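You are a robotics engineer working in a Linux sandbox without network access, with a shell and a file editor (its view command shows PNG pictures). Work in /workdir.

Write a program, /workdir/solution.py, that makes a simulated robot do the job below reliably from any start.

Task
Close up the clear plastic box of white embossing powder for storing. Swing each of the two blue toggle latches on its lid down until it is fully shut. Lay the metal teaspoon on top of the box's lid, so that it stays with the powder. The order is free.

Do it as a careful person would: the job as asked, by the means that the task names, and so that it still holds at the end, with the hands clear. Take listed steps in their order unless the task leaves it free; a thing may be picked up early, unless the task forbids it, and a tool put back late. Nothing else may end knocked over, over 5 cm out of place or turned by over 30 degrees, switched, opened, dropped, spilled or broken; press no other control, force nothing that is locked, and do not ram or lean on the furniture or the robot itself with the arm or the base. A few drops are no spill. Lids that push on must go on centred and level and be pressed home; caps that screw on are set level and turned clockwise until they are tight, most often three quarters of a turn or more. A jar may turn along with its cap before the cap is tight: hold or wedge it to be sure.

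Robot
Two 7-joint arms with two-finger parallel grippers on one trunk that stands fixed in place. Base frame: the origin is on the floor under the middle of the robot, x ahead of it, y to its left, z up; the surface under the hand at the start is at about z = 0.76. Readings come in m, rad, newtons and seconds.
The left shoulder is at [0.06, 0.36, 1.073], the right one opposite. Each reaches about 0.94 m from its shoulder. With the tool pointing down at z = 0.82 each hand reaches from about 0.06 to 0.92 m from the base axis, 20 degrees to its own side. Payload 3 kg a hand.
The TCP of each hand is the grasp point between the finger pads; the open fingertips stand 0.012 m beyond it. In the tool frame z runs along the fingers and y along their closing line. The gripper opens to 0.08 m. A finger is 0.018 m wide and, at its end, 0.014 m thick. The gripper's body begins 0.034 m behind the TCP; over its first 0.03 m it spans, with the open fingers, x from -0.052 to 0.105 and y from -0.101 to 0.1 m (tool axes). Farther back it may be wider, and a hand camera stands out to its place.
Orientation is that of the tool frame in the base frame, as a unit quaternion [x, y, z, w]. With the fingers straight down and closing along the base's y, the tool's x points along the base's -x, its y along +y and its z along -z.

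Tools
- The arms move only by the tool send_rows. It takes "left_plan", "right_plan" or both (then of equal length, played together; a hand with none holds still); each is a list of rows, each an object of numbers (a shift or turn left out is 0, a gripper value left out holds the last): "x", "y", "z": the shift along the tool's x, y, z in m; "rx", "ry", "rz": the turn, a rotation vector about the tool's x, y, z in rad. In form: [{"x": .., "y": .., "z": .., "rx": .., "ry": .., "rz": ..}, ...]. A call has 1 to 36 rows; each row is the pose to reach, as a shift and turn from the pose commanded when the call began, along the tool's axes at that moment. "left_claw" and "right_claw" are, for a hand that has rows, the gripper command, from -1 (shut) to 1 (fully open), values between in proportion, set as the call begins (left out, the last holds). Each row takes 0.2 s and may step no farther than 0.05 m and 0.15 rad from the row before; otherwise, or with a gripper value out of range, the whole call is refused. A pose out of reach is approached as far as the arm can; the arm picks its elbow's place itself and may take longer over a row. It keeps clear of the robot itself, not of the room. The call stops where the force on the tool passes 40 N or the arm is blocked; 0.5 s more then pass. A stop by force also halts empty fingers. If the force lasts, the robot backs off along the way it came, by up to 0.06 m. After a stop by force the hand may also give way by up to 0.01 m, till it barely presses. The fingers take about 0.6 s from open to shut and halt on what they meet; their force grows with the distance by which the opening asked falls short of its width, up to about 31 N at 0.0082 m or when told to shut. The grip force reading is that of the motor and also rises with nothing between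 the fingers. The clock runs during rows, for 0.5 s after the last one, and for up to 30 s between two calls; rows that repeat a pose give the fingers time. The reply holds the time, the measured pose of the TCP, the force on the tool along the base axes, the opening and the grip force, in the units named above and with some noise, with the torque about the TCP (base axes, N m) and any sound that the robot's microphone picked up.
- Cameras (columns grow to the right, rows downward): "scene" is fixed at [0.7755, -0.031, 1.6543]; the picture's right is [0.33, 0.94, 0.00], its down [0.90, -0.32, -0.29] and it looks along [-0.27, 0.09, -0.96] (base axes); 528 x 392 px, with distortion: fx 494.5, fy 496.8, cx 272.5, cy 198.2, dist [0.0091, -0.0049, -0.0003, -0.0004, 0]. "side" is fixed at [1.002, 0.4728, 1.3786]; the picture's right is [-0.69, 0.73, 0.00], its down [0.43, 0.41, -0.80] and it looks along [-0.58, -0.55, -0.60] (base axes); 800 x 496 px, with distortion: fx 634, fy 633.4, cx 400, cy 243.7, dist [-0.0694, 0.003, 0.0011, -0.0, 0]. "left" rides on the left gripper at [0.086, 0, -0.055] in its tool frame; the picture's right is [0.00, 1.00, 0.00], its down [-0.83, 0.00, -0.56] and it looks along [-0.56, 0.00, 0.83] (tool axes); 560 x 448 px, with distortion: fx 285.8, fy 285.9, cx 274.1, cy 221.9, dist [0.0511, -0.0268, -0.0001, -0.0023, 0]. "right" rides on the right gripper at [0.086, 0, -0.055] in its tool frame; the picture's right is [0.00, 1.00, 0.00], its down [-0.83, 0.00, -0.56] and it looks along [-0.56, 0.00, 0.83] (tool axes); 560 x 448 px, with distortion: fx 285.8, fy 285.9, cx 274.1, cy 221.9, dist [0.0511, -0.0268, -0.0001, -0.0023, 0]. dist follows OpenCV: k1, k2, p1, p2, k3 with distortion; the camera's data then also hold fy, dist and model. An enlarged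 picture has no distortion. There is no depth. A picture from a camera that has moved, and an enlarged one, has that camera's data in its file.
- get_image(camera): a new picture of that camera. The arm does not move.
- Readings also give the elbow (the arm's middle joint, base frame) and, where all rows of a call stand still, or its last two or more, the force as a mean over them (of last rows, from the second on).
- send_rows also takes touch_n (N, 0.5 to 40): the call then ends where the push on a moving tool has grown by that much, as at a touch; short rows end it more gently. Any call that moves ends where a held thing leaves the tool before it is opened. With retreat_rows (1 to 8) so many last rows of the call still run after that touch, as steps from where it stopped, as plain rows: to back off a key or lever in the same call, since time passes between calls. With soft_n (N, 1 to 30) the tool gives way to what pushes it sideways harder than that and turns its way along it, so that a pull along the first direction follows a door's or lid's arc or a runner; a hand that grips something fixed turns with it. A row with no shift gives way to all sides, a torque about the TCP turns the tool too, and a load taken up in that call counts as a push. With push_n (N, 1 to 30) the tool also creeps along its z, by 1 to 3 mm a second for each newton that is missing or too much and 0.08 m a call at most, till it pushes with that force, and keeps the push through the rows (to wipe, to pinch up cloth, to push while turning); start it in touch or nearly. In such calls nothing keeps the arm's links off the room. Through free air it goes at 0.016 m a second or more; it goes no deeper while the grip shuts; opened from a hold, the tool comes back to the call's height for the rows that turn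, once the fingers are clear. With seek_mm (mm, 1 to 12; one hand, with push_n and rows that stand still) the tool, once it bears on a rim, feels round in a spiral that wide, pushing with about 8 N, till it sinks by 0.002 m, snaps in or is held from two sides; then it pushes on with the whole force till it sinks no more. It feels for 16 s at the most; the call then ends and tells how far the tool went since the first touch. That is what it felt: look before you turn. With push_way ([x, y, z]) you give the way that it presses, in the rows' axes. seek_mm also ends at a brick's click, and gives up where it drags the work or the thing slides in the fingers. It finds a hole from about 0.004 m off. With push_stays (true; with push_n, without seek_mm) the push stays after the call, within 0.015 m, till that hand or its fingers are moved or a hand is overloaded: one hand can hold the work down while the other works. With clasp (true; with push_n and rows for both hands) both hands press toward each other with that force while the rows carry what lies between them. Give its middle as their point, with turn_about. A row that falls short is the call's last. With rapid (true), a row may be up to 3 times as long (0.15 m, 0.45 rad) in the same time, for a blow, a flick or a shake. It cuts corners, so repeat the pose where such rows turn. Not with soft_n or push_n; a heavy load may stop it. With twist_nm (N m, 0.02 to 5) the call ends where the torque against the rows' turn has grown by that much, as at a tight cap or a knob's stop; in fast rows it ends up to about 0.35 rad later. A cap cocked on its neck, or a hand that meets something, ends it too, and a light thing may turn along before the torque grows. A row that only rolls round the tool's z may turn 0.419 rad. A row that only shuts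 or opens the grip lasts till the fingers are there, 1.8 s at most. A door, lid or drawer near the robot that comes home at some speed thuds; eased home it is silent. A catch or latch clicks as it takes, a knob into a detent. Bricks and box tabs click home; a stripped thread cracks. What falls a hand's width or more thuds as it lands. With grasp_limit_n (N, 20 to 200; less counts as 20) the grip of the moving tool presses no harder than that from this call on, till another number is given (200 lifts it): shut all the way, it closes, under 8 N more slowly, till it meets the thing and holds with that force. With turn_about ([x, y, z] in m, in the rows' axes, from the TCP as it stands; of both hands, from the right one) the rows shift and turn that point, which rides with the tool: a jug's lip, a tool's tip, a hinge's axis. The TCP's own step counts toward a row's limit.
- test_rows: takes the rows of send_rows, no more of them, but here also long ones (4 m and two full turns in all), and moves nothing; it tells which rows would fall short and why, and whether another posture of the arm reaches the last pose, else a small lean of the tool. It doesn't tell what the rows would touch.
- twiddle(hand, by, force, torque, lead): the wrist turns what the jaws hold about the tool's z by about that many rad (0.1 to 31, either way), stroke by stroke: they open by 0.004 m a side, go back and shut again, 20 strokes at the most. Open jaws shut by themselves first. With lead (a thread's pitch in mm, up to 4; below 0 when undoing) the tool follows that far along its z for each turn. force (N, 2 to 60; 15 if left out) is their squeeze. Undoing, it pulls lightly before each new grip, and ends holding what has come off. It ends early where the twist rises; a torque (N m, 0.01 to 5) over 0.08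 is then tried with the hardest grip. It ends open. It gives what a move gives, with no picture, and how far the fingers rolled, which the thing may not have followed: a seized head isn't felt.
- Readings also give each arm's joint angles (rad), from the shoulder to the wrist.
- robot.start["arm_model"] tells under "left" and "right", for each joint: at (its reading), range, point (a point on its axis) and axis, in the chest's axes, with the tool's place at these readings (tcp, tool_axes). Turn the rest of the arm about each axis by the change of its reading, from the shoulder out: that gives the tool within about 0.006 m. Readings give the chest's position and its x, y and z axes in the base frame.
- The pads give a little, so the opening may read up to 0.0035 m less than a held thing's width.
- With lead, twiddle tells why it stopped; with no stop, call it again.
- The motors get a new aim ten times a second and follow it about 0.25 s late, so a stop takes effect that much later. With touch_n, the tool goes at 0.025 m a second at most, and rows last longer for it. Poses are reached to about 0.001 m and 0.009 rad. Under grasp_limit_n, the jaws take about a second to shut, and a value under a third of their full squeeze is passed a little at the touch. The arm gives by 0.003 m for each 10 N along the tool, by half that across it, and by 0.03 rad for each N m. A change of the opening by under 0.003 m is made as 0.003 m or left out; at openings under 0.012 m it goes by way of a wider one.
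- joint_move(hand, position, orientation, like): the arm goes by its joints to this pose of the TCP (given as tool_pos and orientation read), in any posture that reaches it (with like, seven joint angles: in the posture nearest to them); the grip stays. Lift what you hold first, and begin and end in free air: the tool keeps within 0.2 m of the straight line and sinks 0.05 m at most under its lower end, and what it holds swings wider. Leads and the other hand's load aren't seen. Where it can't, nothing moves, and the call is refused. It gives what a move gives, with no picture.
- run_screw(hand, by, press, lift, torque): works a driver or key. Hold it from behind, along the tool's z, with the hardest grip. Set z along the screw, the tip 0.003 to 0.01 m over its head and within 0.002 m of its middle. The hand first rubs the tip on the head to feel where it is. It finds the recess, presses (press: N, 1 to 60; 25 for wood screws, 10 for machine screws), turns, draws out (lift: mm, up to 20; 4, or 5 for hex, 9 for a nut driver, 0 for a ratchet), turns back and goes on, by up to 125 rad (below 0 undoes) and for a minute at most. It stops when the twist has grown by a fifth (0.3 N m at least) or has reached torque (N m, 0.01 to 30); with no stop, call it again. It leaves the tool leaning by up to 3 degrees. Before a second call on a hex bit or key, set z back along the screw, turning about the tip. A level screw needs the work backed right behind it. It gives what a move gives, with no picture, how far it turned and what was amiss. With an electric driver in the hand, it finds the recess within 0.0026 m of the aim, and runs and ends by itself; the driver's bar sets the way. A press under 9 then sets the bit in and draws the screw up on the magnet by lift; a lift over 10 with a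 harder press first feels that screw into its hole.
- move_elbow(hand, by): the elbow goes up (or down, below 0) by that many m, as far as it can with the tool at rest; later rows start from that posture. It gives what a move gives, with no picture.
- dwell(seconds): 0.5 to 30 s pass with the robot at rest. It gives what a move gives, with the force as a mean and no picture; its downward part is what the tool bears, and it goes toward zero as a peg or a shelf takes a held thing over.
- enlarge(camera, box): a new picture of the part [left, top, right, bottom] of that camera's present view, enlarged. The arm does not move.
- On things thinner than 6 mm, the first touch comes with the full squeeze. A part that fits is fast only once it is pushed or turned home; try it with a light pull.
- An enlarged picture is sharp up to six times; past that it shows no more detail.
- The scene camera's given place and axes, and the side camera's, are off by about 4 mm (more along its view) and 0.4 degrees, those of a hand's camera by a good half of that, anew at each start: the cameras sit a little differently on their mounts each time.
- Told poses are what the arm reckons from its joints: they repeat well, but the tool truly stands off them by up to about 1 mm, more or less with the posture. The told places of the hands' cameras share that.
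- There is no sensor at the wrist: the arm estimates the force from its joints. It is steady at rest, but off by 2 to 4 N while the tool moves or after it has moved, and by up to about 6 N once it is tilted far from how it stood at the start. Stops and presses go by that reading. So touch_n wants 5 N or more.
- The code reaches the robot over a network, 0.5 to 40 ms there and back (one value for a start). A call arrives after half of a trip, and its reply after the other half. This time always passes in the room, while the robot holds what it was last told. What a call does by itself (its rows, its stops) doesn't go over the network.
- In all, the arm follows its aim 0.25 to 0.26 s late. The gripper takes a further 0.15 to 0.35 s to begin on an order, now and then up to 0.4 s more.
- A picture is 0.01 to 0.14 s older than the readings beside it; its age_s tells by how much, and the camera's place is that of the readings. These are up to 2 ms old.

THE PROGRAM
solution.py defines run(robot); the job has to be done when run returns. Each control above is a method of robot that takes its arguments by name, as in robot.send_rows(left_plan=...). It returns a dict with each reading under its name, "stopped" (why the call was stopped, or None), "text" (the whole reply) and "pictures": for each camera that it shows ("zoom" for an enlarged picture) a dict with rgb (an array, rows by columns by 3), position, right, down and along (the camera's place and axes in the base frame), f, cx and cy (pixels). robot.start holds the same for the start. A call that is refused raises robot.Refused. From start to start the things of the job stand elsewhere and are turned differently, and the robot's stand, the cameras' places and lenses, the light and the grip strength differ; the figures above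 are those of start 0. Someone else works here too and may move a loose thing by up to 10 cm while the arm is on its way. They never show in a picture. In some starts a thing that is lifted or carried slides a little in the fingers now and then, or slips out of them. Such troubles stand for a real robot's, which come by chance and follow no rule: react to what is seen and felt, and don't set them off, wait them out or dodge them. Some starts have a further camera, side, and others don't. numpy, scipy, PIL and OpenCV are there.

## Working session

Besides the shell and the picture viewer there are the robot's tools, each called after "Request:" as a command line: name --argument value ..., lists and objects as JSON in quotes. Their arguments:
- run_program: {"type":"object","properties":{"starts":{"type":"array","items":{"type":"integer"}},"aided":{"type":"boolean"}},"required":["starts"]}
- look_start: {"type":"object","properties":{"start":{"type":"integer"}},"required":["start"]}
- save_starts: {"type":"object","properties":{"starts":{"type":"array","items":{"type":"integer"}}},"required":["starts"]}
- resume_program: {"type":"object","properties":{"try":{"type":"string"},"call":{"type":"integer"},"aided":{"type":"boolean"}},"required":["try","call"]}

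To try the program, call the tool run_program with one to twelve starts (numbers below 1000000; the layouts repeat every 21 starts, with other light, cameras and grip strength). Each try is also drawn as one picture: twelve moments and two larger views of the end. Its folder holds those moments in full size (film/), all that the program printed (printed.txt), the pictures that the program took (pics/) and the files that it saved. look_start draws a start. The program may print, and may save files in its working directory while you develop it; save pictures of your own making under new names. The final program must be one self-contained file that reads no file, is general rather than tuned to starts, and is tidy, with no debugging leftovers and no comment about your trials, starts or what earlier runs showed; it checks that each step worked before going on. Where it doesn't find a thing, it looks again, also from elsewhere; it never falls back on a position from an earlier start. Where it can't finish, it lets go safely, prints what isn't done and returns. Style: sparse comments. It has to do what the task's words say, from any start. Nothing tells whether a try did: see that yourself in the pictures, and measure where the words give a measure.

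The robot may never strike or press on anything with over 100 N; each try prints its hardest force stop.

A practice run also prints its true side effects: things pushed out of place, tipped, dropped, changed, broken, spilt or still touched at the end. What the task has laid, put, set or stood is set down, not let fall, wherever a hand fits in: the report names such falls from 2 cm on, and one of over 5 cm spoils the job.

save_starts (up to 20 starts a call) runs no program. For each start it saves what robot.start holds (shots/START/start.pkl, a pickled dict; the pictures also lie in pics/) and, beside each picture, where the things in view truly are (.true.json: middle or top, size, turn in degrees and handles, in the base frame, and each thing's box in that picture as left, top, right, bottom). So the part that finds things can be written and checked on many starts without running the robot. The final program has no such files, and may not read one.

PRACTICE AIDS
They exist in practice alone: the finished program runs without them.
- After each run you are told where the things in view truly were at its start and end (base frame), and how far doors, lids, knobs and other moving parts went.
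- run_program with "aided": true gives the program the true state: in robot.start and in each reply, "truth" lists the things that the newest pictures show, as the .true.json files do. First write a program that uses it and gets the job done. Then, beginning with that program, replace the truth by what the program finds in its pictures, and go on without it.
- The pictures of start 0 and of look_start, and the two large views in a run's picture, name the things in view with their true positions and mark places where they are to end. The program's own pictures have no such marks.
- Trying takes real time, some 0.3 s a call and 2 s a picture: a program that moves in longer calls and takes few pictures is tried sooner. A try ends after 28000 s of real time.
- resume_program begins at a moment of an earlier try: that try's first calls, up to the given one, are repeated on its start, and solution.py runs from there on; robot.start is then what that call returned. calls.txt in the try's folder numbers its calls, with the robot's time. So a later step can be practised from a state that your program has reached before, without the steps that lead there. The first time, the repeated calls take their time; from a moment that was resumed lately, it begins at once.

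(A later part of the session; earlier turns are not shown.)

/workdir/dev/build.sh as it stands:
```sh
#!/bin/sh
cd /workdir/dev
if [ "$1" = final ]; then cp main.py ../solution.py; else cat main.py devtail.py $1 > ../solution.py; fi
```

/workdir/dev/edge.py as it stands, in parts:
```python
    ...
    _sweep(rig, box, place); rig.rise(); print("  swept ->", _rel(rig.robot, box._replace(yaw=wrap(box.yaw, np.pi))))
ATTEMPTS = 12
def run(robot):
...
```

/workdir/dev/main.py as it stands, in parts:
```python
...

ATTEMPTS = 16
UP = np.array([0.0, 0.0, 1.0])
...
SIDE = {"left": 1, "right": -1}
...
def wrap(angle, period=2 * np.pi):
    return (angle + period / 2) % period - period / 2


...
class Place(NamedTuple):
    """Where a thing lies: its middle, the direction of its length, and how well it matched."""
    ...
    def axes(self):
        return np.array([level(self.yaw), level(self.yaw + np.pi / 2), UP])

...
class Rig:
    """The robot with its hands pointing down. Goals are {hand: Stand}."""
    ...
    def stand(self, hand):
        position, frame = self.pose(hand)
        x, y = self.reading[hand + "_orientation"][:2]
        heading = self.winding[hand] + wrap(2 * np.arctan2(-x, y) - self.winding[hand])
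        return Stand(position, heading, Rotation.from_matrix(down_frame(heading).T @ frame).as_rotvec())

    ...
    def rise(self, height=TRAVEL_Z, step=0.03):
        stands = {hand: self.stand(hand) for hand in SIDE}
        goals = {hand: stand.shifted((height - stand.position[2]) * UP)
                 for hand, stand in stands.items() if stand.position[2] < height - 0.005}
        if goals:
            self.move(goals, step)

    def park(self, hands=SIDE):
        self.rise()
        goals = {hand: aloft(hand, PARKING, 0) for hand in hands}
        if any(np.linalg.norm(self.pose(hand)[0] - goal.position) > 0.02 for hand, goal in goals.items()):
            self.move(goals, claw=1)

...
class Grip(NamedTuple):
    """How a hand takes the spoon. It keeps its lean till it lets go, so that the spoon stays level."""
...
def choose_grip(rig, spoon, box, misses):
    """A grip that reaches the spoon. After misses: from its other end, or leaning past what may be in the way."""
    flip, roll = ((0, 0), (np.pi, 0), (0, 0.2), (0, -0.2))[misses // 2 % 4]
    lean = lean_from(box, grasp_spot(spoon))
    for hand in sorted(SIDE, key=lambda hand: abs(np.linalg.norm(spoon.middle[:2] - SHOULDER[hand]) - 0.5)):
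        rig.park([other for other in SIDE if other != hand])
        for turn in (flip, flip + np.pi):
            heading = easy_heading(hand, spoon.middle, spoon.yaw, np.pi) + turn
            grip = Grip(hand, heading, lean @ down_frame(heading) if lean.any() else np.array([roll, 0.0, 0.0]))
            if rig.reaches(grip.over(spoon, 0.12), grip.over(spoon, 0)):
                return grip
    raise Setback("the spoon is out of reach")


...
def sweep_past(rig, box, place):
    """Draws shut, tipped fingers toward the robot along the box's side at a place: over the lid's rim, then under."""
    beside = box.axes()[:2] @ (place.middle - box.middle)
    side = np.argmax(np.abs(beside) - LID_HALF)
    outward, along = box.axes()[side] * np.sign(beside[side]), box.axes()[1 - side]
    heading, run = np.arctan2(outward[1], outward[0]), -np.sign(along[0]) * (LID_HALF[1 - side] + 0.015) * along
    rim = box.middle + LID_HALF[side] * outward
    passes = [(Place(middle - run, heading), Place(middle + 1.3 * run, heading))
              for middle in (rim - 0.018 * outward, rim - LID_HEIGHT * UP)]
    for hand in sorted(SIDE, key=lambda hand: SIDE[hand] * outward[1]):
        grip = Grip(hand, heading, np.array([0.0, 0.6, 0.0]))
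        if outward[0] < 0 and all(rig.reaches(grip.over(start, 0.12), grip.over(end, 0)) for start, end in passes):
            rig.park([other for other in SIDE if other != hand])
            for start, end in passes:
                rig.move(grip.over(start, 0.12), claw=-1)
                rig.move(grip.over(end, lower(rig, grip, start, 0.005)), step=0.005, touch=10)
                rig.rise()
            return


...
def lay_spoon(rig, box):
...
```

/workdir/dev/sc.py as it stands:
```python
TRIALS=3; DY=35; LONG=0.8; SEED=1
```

```bash
cd /workdir/runs; awk '/test drop/{f=1} f' 021_start4/log.txt | grep -v "^look" | cut -c1-190 | sed -n 1,58p
```

```text
SETBACK test drop
SETBACK the spoon slipped out
move t=43.3 {} l [ 0.6295 -0.064   0.8905] err [-0.2  0.2  0.5] w0.0000 F[-0.6 -1.6  0.1]  
move t=47.7 {'claw': 1} l [0.498  0.4787 0.9995] err [-2.  -1.3 -0.5] w0.0800 F[-1.6 -0.3  0.5]  
reaches {'right': (93, array([0., 0., 0.]))} True
move t=50.8 {'claw': 1} r [ 0.631  -0.0648  0.9481] err [ 1.3 -0.6 -2.2] w0.0800 F[0.  0.2 0.8]  
  find_spoons (0.6087 -0.0619 0.8183 91.8 s0.76) (0.5993 -0.0338 0.7600 92.8 s0.66) 0.9s
move t=53.2 {'claw': 0.0} r [ 0.6094 -0.0654  0.901 ] err [0.6 0.5 0.7] w0.0400 F[-0.3 -0.4  0.5]  
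  fit_spoon (0.6066 -0.0609 0.8183 88.3 s0.72) 0.1s
move t=56.4 {'step': 0.004, 'touch': 8} r [ 0.6086 -0.0659  0.8496] err [-0.2  0.   0.3] w0.0400 F[ 0.6  0.5 -0.2]  
move t=58.3 {'step': 0.002, 'touch': 8} r [ 0.6086 -0.066   0.8365] err [-0.2 -0.1  0.2] w0.0400 F[0.3 1.  0.1]  
move t=60.2 {'step': 0.0007, 'touch': 6} r [ 0.6087 -0.066   0.8314] err [-0.1 -0.1 -0.4] w0.0400 F[ 0.   0.9 -0.4]  
  fit_spoon (0.6076 -0.0610 0.8183 89.0 s0.42) 0.1s
move t=61.4 {'claw': -1} r [ 0.6088 -0.066   0.8314] err [0.1 0.  0. ] w0.0000 F[-0.1  0.8 -0.4]  
move t=62.5 {'claw': 0.0} r [ 0.6087 -0.066   0.8314] err [-0.1  0.   0. ] w0.0400 F[-0.1  0.7 -0.4]  
SETBACK the fingers did not close on the handle
move t=63.4 {} r [ 0.6091 -0.0665  0.8902] err [ 0.4 -0.5  0.2] w0.0400 F[0.1 0.4 0.5]  
reaches {'right': (92, array([ 0.2268, -0.1051,  0.    ]))} True
move t=64.8 {'claw': 1} r [ 0.6064 -0.0628  0.9561] err [ 0.3  0.4 -0.2] w0.0800 F[-0.2  1.3  0.7]  
  find_spoons (0.6055 -0.0609 0.8183 86.8 s0.75) (0.6080 -0.0364 0.7600 86.8 s0.64) 0.8s
move t=67.1 {'claw': -0.5} r [ 0.6026 -0.066   0.9066] err [ 0.1 -0.1  0.3] w0.0203 F[0.9 0.5 0.2]  
  fit_spoon (0.6037 -0.0633 0.8183 84.3 s0.71) 0.1s
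move t=70.3 {'step': 0.004, 'touch': 8} r [ 0.6027 -0.0662  0.8545] err [ 0.2 -0.3 -0.8] w0.0203 F[-0.4  1.8  1.8]  
move t=72.2 {'step': 0.002, 'touch': 8} r [ 0.6023 -0.0655  0.843 ] err [-0.2  0.4  0.7] w0.0203 F[1.7 0.4 1.2]  
move t=74.3 {'step': 0.0007, 'touch': 6} r [ 0.6027 -0.0657  0.8384] err [0.2 0.2 0.6] w0.0203 F[1.4 0.6 1.3]  
  fit_spoon (0.6043 -0.0625 0.8183 82.3 s0.41) 0.1s
move t=75.7 {'claw': -1} r [ 0.6027 -0.0657  0.8373] err [ 0.   0.  -1.1] w0.0000 F[1.7 0.6 1.4]  
move t=77.0 {'claw': -0.5} r [ 0.6027 -0.0657  0.8372] err [ 0.   0.  -0.1] w0.0200 F[1.7 0.6 1.4]  
SETBACK the fingers did not close on the handle
move t=77.9 {} r [ 0.6028 -0.0662  0.8905] err [ 0.1 -0.5  0.5] w0.0200 F[1.2 1.  0.5]  
reaches {'right': (267, array([-0.2169,  0.1244,  0.    ]))} True
move t=84.6 {'claw': 1} r [ 0.6033 -0.0611  0.9566] err [0.4 1.1 0.3] w0.0800 F[0.4 1.5 0.6]  
  find_spoons (0.6273 -0.0615 0.8183 114.9 s0.68) 0.9s
SETBACK the spoon is not where it was
move t=89.7 {'claw': 1} l [0.4995 0.4816 1.0004] err [-0.5  1.6  0.4] w0.0800 F[-0.6 -0.9 -0.3] r [ 0.5    -0.4798  1.0033] err [0.  0.2 3.3] w0.0800 F[0.6 0.3 1.2]  
  find_spoons (0.6226 -0.0521 0.7600 77.7 s0.79) 2.2s
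  find_spoons (0.6372 -0.0617 0.8183 120.6 s0.66) 2.2s
move t=97.2 {'claw': 1} l [0.4202 0.4491 1.    ] err [ 0.2 -0.9  0. ] w0.0800 F[ 0.3 -0.3  0.8] r [ 0.4207 -0.4501  0.9994] err [ 0.7 -0.1 -0.6] w0.0800 F[ 0.2  0.5 -0.5]  
  find_spoons  2.0s
  find_spoons  2.3s
move t=103.8 {'claw': 1} l [0.4203 0.1499 1.001 ] err [ 0.3 -0.1  1. ] w0.0800 F[ 0.  -0.5  0.5] r [ 0.4206 -0.1494  1.0008] err [0.6 0.6 0.8] w0.0800 F[0.  1.9 0.2]  
  find_spoons  2.1s
  find_spoons  2.2s
move t=110.8 {'claw': 1} l [0.6799 0.1497 1.0009] err [-0.1 -0.3  0.9] w0.0800 F[-1.1  0.6  0.5] r [ 0.6789 -0.1512  1.0003] err [-1.1 -1.2  0.3] w0.0800 F[0.  1.7 0.5]  
  find_spoons  2.1s
  find_spoons (0.6106 -0.0651 0.8183 95.4 s0.82) (0.5931 -0.0167 0.7600 95.6 s0.78) (0.5929 -0.0186 0.7600 95.2 s0.71) 2.2s
move t=119.1 {'claw': 1} l [0.5013 0.4809 1.0002] err [1.3 0.9 0.2] w0.0800 F[ 0.7 -1.3 -0.2]  
reaches {'right': (276, array([-0.2334,  0.0896,  0.    ]))} True
move t=126.2 {'claw': 1} r [ 0.5904 -0.0181  0.8987] err [-0.  -0.1  0.7] w0.0800 F[1.3 0.1 1.2]  
  find_spoons  0.9s
reaches {'left': (-153, array([0. , 0.6, 0. ]))} False
reaches {'right': (-153, array([0. , 0.6, 0. ]))} False
SETBACK the spoon seemed to lie against the box
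move t=130.7 {'claw': 1} l [0.5006 0.4798 0.9996] err [ 0.6 -0.2 -0.4] w0.0800 F[-0.9 -1.3 -0.5] r [ 0.4997 -0.4799  1.0011] err [-0.3  0.1  1.1] w0.0800 F[1.1 0.6 0.3]  
  find_spoons (0.6226 -0.0521 0.7600 77.7 s0.78) 1.9s
  find_spoons (0.6376 -0.0624 0.8183 120.7 s0.66) 2.1s
move t=137.9 {'claw': 1} l [0.4196 0.4493 0.9997] err [-0.4 -0.7 -0.3] w0.0800 F[-0.5 -0.1  1.2] r [ 0.4208 -0.4492  1.0004] err [0.8 0.8 0.4] w0.0800 F[0.  0.8 0.9]  
  find_spoons  2.1s
```

```bash
cd /workdir/dev; python - <<'E'
s=open('main.py').read()
def rep(a,b):
    global s
    assert s.count(a)==1,a
    s=s.replace(a,b)
rep('''        grip = Grip(hand, heading, np.array([0.0, 0.6, 0.0]))
''','''        rig.park([other for other in SIDE if other != hand])
        grip = Grip(hand, heading, np.array([0.0, 0.6, 0.0]))
''')
rep('''for start, end in passes):
            rig.park([other for other in SIDE if other != hand])
''','''for start, end in passes):
''')
rep("ATTEMPTS = 16","ATTEMPTS = 24")
open('main.py','w').write(s)
E
cat >> edge.py <<'E'
_run = run
def run(robot):
    t = robot.test_rows
    def tr(**k):
        r = t(**k)
        if "short" in r["text"]: print("   TEST", list(k), r["text"][:300].replace("\n", " "), file=_log)
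        return r
    robot.test_rows = tr
    _run(robot)
E
sed -i 's/^ATTEMPTS = 12/ATTEMPTS = 16/' edge.py
./build.sh "sc.py edge.py"
```

```text
(no output)
```

Request:
run_program --starts '[4]' --aided true

```text
start 4: the program ran to its end; ended at 281 s after 186 calls; force stops 0; side effects: none; picture: runs/022_start4/film.png
truly, at the start (base frame, m): right powder box latch middle [0.724, -0.119, 0.821], turned to 100.0 degrees (shut 0.0, open 100.0); left powder box latch middle [0.637, 0.053, 0.821], turned to 100.0 degrees (shut 0.0, open 100.0); teaspoon middle [0.323, -0.066, 0.767], turned 77.0 degrees; powder box lid middle [0.681, -0.033, 0.815], turned -63.0 degrees; heat tool switch middle [0.678, -0.327, 0.792], turned to -0.0 degrees (shut 0.0, open -22.0); heat tool middle [0.712, -0.35, 0.792], turned 10.0 degrees; large clear stamp middle [0.595, -0.255, 0.769], turned -82.0 degrees; cross-lock tweezers middle [0.757, -0.441, 0.77], turned -6.0 degrees; powder tray middle [0.665, 0.22, 0.77], turned -4.0 degrees; tweezer arm middle [0.739, -0.447, 0.768], turned to -0.0 degrees (shut 0.0, open 4.0); wire stand middle [0.777, -0.339, 0.773], turned to -0.0 degrees (shut 0.0, open 62.0); anti-static powder brush middle [0.742, -0.181, 0.778], turned 13.0 degrees; craft mat middle [0.75, -0.2, 0.761], turned -90.0 degrees; embossing powder box middle [0.681, -0.033, 0.789], turned -63.0 degrees; card front middle [0.85, 0.22, 0.76], turned -86.0 degrees; scrap paper middle [0.675, 0.37, 0.76], its own corners [[0.598, 0.418, 0.76], [0.604, 0.314, 0.76], [0.752, 0.321, 0.76], [0.746, 0.426, 0.76]], 100% lying open
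truly, at the end (base frame, m): right powder box latch middle [0.726, -0.113, 0.811], turned to -0.0 degrees (shut 0.0, open 100.0); left powder box latch middle [0.645, 0.053, 0.811], turned to -0.0 degrees (shut 0.0, open 100.0); teaspoon middle [0.69, -0.037, 0.827], turned -65.0 degrees; powder box lid middle [0.685, -0.03, 0.815], turned -64.0 degrees; piece of twine middle [0.541, 0.468, 0.761]; dust cloth middle [0.665, 0.545, 0.761], its own corners [[0.592, 0.63, 0.761], [0.579, 0.473, 0.764], [0.735, 0.459, 0.764], [0.749, 0.617, 0.762]], 100% lying open; heat tool switch middle [0.678, -0.327, 0.792], turned to -0.0 degrees (shut 0.0, open -22.0); scrap paper middle [0.675, 0.37, 0.76], its own corners [[0.598, 0.418, 0.76], [0.604, 0.314, 0.76], [0.752, 0.321, 0.76], [0.746, 0.426, 0.76]], 100% lying open; heat tool middle [0.712, -0.35, 0.792], turned 10.0 degrees; tweezer arm middle [0.739, -0.447, 0.768], turned to -0.0 degrees (shut 0.0, open 4.0); large clear stamp middle [0.595, -0.255, 0.769], turned -82.0 degrees; cross-lock tweezers middle [0.757, -0.441, 0.77], turned -6.0 degrees; heat tool cord middle [0.768, -0.604, 0.768]; gift box lid middle [0.81, 0.56, 0.794], turned -82.0 degrees; wire stand middle [0.777, -0.339, 0.773], turned to -0.0 degrees (shut 0.0, open 62.0); powder tray middle [0.665, 0.22, 0.77], turned -4.0 degrees
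truly, parts that move: right powder box latch turns from 0 (shut) to 100 (open) degrees: 100 at the start, -0 to 100 on the way, -0 at the end; left powder box latch turns from 0 (shut) to 100 (open) degrees: 100 at the start, -0 to 100 on the way, -0 at the end; heat tool switch turns from 0 (shut) to -22 (open) degrees: -0 at the start, -0 to -0 on the way, -0 at the end; tweezer arm turns from 0 (shut) to 4 (open) degrees: -0 at the start, -0 to -0 on the way, -0 at the end; wire stand turns from 0 (shut) to 62 (open) degrees: -0 at the start, -0 to -0 on the way, -0 at the end
drop [ 0.006 -0.08 ] -23 -> [ 0.018 -0.159] z0.768 yaw 25 tilt 2 box [ 1. -1.]
Setback: the spoon slipped out.
Setback: the spoon is not where it was.
  -> OK 66s [-0.004 -0.001] z0.826 yaw 1 tilt 0 box [ 1. -1.]
drop [ 0.019 -0.089] -30 -> [ 0.017 -0.113] z0.770 yaw -12 tilt 13 box [ 1. -1.]
Setback: the spoon slipped out.
Setback: the spoon is not where it was.
  -> OK 57s [-0.003 -0.002] z0.826 yaw -1 tilt 13 box [ 1. -1.]
drop [-0.063 -0.079] -20 -> [-0.057 -0.07 ] z0.771 yaw -15 tilt 176 box [ 1. -1.]
Setback: the spoon slipped out.
  swept -> [-0.147 -0.064] z0.771 yaw 48 tilt 176 box [ 1. -1.]
Setback: the spoon seemed to lie against the box.
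  -> OK 143s [0.009 0.007] z0.827 yaw -1 tilt 176 box [5. 2.]
```

```bash
cd /workdir/dev; cat > resume.py <<'E'

def _rel(robot, box):
    t = {x["name"]: x for x in robot.get_image(camera="scene")["truth"]}; s = t.get("teaspoon"); b = t.get("powder box lid")
    if s is None or b is None: return "unseen"
    c = np.array(s["centre"]); loc = box.axes() @ (c - box.middle)
    return "%s z%.3f yaw %.0f tilt %s box %s" % (np.round(loc[:2], 3), c[2], np.degrees(wrap(np.radians(s["yaw"]) - box.yaw, np.pi)), s.get("tilt"), np.round((np.array(b["centre"][:2]) - box.middle[:2]) * 1000))
_sweep = sweep_past
def sweep_past(rig, box, place):
    _sweep(rig, box, place); rig.rise(); print("  swept ->", _rel(rig.robot, box._replace(yaw=wrap(box.yaw, np.pi))))
ATTEMPTS = 10
def run(robot):
    t = robot.test_rows
    def tr(**k):
        r = t(**k)
        if "short" in r["text"]: print("   TEST", list(k), r["text"][:400].replace("\n", " "), file=_log)
        return r
    robot.test_rows = tr
    r = robot.send_rows(left_plan=[{}] * 4, right_plan=[{}] * 4, left_claw=1, right_claw=1)
    pics = {}
    for c in ("scene", "side", "left", "right"):
        try: pics[c] = robot.get_image(camera=c)["pictures"][c]
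        except robot.Refused: pass
    robot.start = dict(r, pictures=pics)
    rig = Rig(robot); low = min((rig.stand(h) for h in SIDE), key=lambda s: s.position[2])
    rig.park()
    b = {x["name"]: x for x in robot.get_image(camera="scene")["truth"]}["powder box lid"]
    box = Place(np.array([*b["centre"][:2], 0.8185]), np.radians(b["yaw"])); print("begin", _rel(robot, box))
    hint = Place(np.array([*low.position[:2], 0.8185]), low.heading)
    global persist
    _p = persist; persist = lambda *a: _p(*a, hint)
    try: lay_spoon(rig, box); ok = "OK"
    except Setback as x: ok = "FAILED " + str(x)
    rig.park(); print("  ->", ok, _rel(robot, box))
E
./build.sh resume.py; cd ../runs; for d in 021_start4 020_start4 020_start2 020_start7; do echo $d; grep -B1 "test drop" $d/log.txt | grep -o "t=[0-9.]*" | while read t; do grep " ${t#t=} s" $d/calls.txt | tr '\n' ';'; echo; done; done
```

```text
021_start4
32 42.5 s send_rows;33 42.5 s get_image;
020_start4
46 61.5 s send_rows;47 61.5 s get_image;
020_start2
32 43.2 s send_rows;33 43.2 s get_image;
98 158.3 s send_rows;99 158.3 s get_image;
167 277.8 s send_rows;168 277.8 s get_image;
020_start7
32 44.2 s send_rows;
83 113.8 s send_rows;84 113.8 s get_image;
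156 238.1 s send_rows;
```

Request:
resume_program --try "021_start4" --call 32 --aided true

```text
start 4: the program ran to its end; ended at 203 s after 104 calls; force stops 0; side effects: none; picture: runs/023_start4/film.png
truly, at the start (base frame, m): right powder box latch middle [0.724, -0.119, 0.821], turned to 100.0 degrees (shut 0.0, open 100.0); left powder box latch middle [0.637, 0.053, 0.821], turned to 100.0 degrees (shut 0.0, open 100.0); teaspoon middle [0.323, -0.066, 0.767], turned 77.0 degrees; powder box lid middle [0.681, -0.033, 0.815], turned -63.0 degrees; heat tool switch middle [0.678, -0.327, 0.792], turned to -0.0 degrees (shut 0.0, open -22.0); heat tool middle [0.712, -0.35, 0.792], turned 10.0 degrees; large clear stamp middle [0.595, -0.255, 0.769], turned -82.0 degrees; cross-lock tweezers middle [0.757, -0.441, 0.77], turned -6.0 degrees; powder tray middle [0.665, 0.22, 0.77], turned -4.0 degrees; tweezer arm middle [0.739, -0.447, 0.768], turned to -0.0 degrees (shut 0.0, open 4.0); wire stand middle [0.777, -0.339, 0.773], turned to -0.0 degrees (shut 0.0, open 62.0); anti-static powder brush middle [0.742, -0.181, 0.778], turned 13.0 degrees; craft mat middle [0.75, -0.2, 0.761], turned -90.0 degrees; embossing powder box middle [0.681, -0.033, 0.789], turned -63.0 degrees; card front middle [0.85, 0.22, 0.76], turned -86.0 degrees; scrap paper middle [0.675, 0.37, 0.76], its own corners [[0.598, 0.418, 0.76], [0.604, 0.314, 0.76], [0.752, 0.321, 0.76], [0.746, 0.426, 0.76]], 100% lying open
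truly, at the end (base frame, m): right powder box latch middle [0.725, -0.114, 0.811], turned to -0.0 degrees (shut 0.0, open 100.0); left powder box latch middle [0.642, 0.051, 0.811], turned to -0.0 degrees (shut 0.0, open 100.0); teaspoon middle [0.683, -0.032, 0.826], turned -63.0 degrees; powder box lid middle [0.683, -0.032, 0.815], turned -63.0 degrees; piece of twine middle [0.541, 0.468, 0.761]; dust cloth middle [0.665, 0.545, 0.761], its own corners [[0.592, 0.63, 0.761], [0.579, 0.473, 0.764], [0.735, 0.459, 0.764], [0.749, 0.617, 0.762]], 100% lying open; heat tool switch middle [0.678, -0.327, 0.792], turned to -0.0 degrees (shut 0.0, open -22.0); scrap paper middle [0.675, 0.37, 0.76], its own corners [[0.598, 0.418, 0.76], [0.604, 0.314, 0.76], [0.752, 0.321, 0.76], [0.746, 0.426, 0.76]], 100% lying open; heat tool middle [0.712, -0.35, 0.792], turned 10.0 degrees; large clear stamp middle [0.595, -0.255, 0.769], turned -82.0 degrees; tweezer arm middle [0.739, -0.447, 0.768], turned to -0.0 degrees (shut 0.0, open 4.0); cross-lock tweezers middle [0.757, -0.441, 0.77], turned -6.0 degrees; heat tool cord middle [0.768, -0.604, 0.768]; gift box lid middle [0.81, 0.56, 0.794], turned -82.0 degrees; wire stand middle [0.777, -0.339, 0.773], turned to -0.0 degrees (shut 0.0, open 62.0); powder tray middle [0.665, 0.22, 0.77], turned -4.0 degrees
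truly, parts that move: right powder box latch turns from 0 (shut) to 100 (open) degrees: 100 at the start, -0 to 100 on the way, -0 at the end; left powder box latch turns from 0 (shut) to 100 (open) degrees: 100 at the start, -0 to 100 on the way, -0 at the end; heat tool switch turns from 0 (shut) to -22 (open) degrees: -0 at the start, -0 to -0 on the way, -0 at the end; tweezer arm turns from 0 (shut) to 4 (open) degrees: -0 at the start, -0 to -0 on the way, -0 at the end; wire stand turns from 0 (shut) to 62 (open) degrees: -0 at the start, -0 to -0 on the way, -0 at the end
begin [-0.007 -0.079] z0.805 yaw -30 tilt 34 box [0. 0.]
Setback: the fingers did not close on the handle.
Setback: the fingers did not close on the handle.
Setback: the spoon is not where it was.
  swept -> [-0.052 -0.099] z0.770 yaw -3 tilt 18 box [0. 0.]
Setback: the spoon seemed to lie against the box.
Setback: the fingers did not close on the handle.
Setback: the spoon is not where it was.
  -> OK [0.    0.003] z0.826 yaw 1 tilt 13 box [3. 1.]
```

Request:
resume_program --try "020_start4" --call 46 --aided true

```text
start 4: the program ran to its end; ended at 223 s after 102 calls; force stops 0; side effects: none; picture: runs/024_start4/film.png
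truly, at the start (base frame, m): right powder box latch middle [0.724, -0.119, 0.821], turned to 100.0 degrees (shut 0.0, open 100.0); left powder box latch middle [0.637, 0.053, 0.821], turned to 100.0 degrees (shut 0.0, open 100.0); teaspoon middle [0.323, -0.066, 0.767], turned 77.0 degrees; powder box lid middle [0.681, -0.033, 0.815], turned -63.0 degrees; heat tool switch middle [0.678, -0.327, 0.792], turned to -0.0 degrees (shut 0.0, open -22.0); heat tool middle [0.712, -0.35, 0.792], turned 10.0 degrees; large clear stamp middle [0.595, -0.255, 0.769], turned -82.0 degrees; cross-lock tweezers middle [0.757, -0.441, 0.77], turned -6.0 degrees; powder tray middle [0.665, 0.22, 0.77], turned -4.0 degrees; tweezer arm middle [0.739, -0.447, 0.768], turned to -0.0 degrees (shut 0.0, open 4.0); wire stand middle [0.777, -0.339, 0.773], turned to -0.0 degrees (shut 0.0, open 62.0); anti-static powder brush middle [0.742, -0.181, 0.778], turned 13.0 degrees; craft mat middle [0.75, -0.2, 0.761], turned -90.0 degrees; embossing powder box middle [0.681, -0.033, 0.789], turned -63.0 degrees; card front middle [0.85, 0.22, 0.76], turned -86.0 degrees; scrap paper middle [0.675, 0.37, 0.76], its own corners [[0.598, 0.418, 0.76], [0.604, 0.314, 0.76], [0.752, 0.321, 0.76], [0.746, 0.426, 0.76]], 100% lying open
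truly, at the end (base frame, m): right powder box latch middle [0.724, -0.115, 0.811], turned to -0.0 degrees (shut 0.0, open 100.0); left powder box latch middle [0.642, 0.051, 0.811], turned to -0.0 degrees (shut 0.0, open 100.0); teaspoon middle [0.684, -0.032, 0.826], turned -62.0 degrees; powder box lid middle [0.683, -0.032, 0.815], turned -63.0 degrees; piece of twine middle [0.541, 0.468, 0.761]; dust cloth middle [0.665, 0.545, 0.761], its own corners [[0.592, 0.63, 0.761], [0.579, 0.473, 0.764], [0.735, 0.459, 0.764], [0.749, 0.617, 0.762]], 100% lying open; heat tool switch middle [0.678, -0.327, 0.792], turned to -0.0 degrees (shut 0.0, open -22.0); scrap paper middle [0.675, 0.37, 0.76], its own corners [[0.598, 0.418, 0.76], [0.604, 0.314, 0.76], [0.752, 0.321, 0.76], [0.746, 0.426, 0.76]], 100% lying open; heat tool middle [0.712, -0.35, 0.792], turned 10.0 degrees; large clear stamp middle [0.595, -0.255, 0.769], turned -82.0 degrees; tweezer arm middle [0.739, -0.447, 0.768], turned to -0.0 degrees (shut 0.0, open 4.0); cross-lock tweezers middle [0.757, -0.441, 0.77], turned -6.0 degrees; gift box lid middle [0.81, 0.56, 0.794], turned -82.0 degrees; heat tool cord middle [0.768, -0.604, 0.768]; powder tray middle [0.665, 0.22, 0.77], turned -4.0 degrees; wire stand middle [0.777, -0.339, 0.773], turned to -0.0 degrees (shut 0.0, open 62.0)
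truly, parts that move: right powder box latch turns from 0 (shut) to 100 (open) degrees: 100 at the start, -0 to 100 on the way, -0 at the end; left powder box latch turns from 0 (shut) to 100 (open) degrees: 100 at the start, -0 to 100 on the way, -0 at the end; heat tool switch turns from 0 (shut) to -22 (open) degrees: -0 at the start, -0 to -0 on the way, -0 at the end; tweezer arm turns from 0 (shut) to 4 (open) degrees: -0 at the start, -0 to -0 on the way, -0 at the end; wire stand turns from 0 (shut) to 62 (open) degrees: -0 at the start, -0 to -0 on the way, -0 at the end
begin [ 0.009 -0.08 ] z0.805 yaw -51 tilt 35 box [0. 0.]
Setback: the spoon is not where it was.
Setback: the spoon is not where it was.
Setback: the spoon is not where it was.
  swept -> [-0.067 -0.097] z0.770 yaw -1 tilt 18 box [0. 0.]
Setback: the spoon seemed to lie against the box.
Setback: the fingers did not close on the handle.
Setback: the spoon is not where it was.
  -> OK [0.    0.003] z0.826 yaw 1 tilt 13 box [2. 1.]
```

```bash
cd /workdir/runs; for d in 023_start4 024_start4; do grep TEST $d/log.txt | cut -c1-300; awk '/seemed to lie/{f=1} f' $d/log.txt | grep -v "^look" | cut -c1-165 | sed -n 3,22p; echo; done
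```

```text
  find_spoons (0.5714 -0.0357 0.7600 110.0 s0.83) 1.7s
reaches {'right': (290, array([-0.2486,  0.026 ,  0.    ]))} True
move t=155.3 {'claw': 1} r [ 0.5674 -0.0372  0.8969] err [-1.4 -0.2 -0.9] w0.0800 F[ 0.5 -0.3  1. ]  
  find_spoons (0.5682 -0.0301 0.7600 111.0 s0.91) 0.7s
move t=157.4 {'claw': -0.5} r [ 0.5673 -0.0353  0.8475] err [ 0.4 -0.1 -0.3] w0.0198 F[0.6 0.5 1. ]  
  fit_spoon (0.5676 -0.0300 0.7600 111.1 s0.90) 0.0s
move t=160.6 {'step': 0.004, 'touch': 8} r [ 0.5675 -0.0349  0.7968] err [ 0.6  0.3 -0. ] w0.0198 F[0.  1.3 1.3]  
move t=162.5 {'step': 0.002, 'touch': 8} r [ 0.5663 -0.0351  0.7838] err [-0.6  0.1 -0. ] w0.0198 F[1.7 0.4 0.6]  
move t=164.4 {'step': 0.0007, 'touch': 6} r [ 0.567  -0.0354  0.7809] err [ 0.1 -0.2  1.6] w0.0197 F[1.  1.3 2.9]  
  fit_spoon (0.5683 -0.0316 0.7600 111.1 s0.85) 0.0s
move t=165.6 {'claw': -1} r [ 0.5669 -0.0356  0.7808] err [-0.1 -0.2 -0.1] w0.0019 F[-0.1  0.4  3.4]  
move t=166.7 {'claw': -0.5} r [ 0.5675 -0.0354  0.7809] err [0.6 0.2 0.1] w0.0197 F[2.5 1.5 4. ]  
SETBACK the fingers did not close on the handle
move t=168.0 {} r [ 0.5669 -0.0359  0.8879] err [-0.6 -0.5 -2.1] w0.0200 F[0.6 2.  0.8]  
reaches {'right': (291, array([-0.2491,  0.0216,  0.    ]))} True
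move t=169.4 {'claw': 1} r [ 0.566  -0.0311  0.8987] err [0.5 0.3 0.9] w0.0800 F[ 1.6  0.3 -0.1]  
  find_spoons (0.5615 -0.0314 0.7600 133.4 s0.95) 0.7s
SETBACK the spoon is not where it was
reaches {'right': (313, array([-0.228 , -0.0716,  0.    ]))} True
move t=171.5 {'claw': 1} r [ 0.5587 -0.0325  0.8974] err [-0.3  0.1 -0.4] w0.0800 F[1.6 0.  1.7]  

  find_spoons (0.5680 -0.0245 0.7600 112.5 s0.82) 2.2s
reaches {'right': (293, array([-0.2492,  0.0196,  0.    ]))} True
move t=173.6 {'claw': 1} r [ 0.5668 -0.0257  0.8976] err [ 1.4  0.2 -0.2] w0.0797 F[ 0.9 -0.4  0.9]  
  find_spoons (0.5620 -0.0170 0.7600 113.8 s0.89) 0.8s
move t=175.9 {'claw': -0.5} r [ 0.5615 -0.0228  0.8477] err [ 0.5 -0.7 -0.1] w0.0202 F[-0.3  0.6  1.3]  
  fit_spoon (0.5621 -0.0185 0.7600 113.7 s0.85) 0.1s
move t=179.1 {'step': 0.004, 'touch': 8} r [ 0.561  -0.0221  0.7967] err [ 0.  -0.  -0.1] w0.0202 F[0.7 0.7 0.5]  
move t=181.0 {'step': 0.002, 'touch': 8} r [ 0.5607 -0.0219  0.7845] err [-0.3  0.2  0.7] w0.0202 F[ 0.8 -1.6 -0.3]  
move t=183.0 {'step': 0.0007, 'touch': 6} r [ 0.5615 -0.0225  0.781 ] err [ 0.5 -0.4  1.7] w0.0202 F[ 1.1 -0.4  1.4] stopped in row 7 (right hand): the force on the 
  fit_spoon (0.5626 -0.0194 0.7600 113.8 s0.83) 0.0s
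move t=184.2 {'claw': -1} r [ 0.5614 -0.0225  0.7811] err [-0.1  0.   0.1] w0.0019 F[ 0.8 -0.2  1.2]  
move t=185.1 {'claw': -0.5} r [ 0.5614 -0.0225  0.7811] err [0. 0. 0.] w0.0200 F[ 1.  -0.1  0.8]  
SETBACK the fingers did not close on the handle
move t=186.4 {} r [ 0.5607 -0.0221  0.8897] err [-0.7  0.4 -0.3] w0.0200 F[ 1.1  0.9 -0.4]  
reaches {'right': (294, array([-0.2496,  0.0142,  0.    ]))} True
move t=187.6 {'claw': 1} r [ 0.5599 -0.0183  0.8972] err [ 0.5  0.1 -0.5] w0.0800 F[1.2 0.5 1. ]  
  find_spoons (0.5541 -0.0197 0.7600 132.0 s0.92) 0.9s
SETBACK the spoon is not where it was
reaches {'right': (312, array([-0.2255, -0.0603,  0.    ]))} True
move t=189.9 {'claw': 1} r [ 0.5517 -0.0208  0.8979] err [0.1 0.2 0.3] w0.0800 F[2.1 1.4 1.4]  
```

```bash
cd /workdir/dev; sed -i 's/^ATTEMPTS = 16/ATTEMPTS = 24/' edge.py; echo "TRIALS=4; DY=30; LONG=0.6; SEED=2" > sc.py; ./build.sh "sc.py edge.py"
```

```text
(no output)
```

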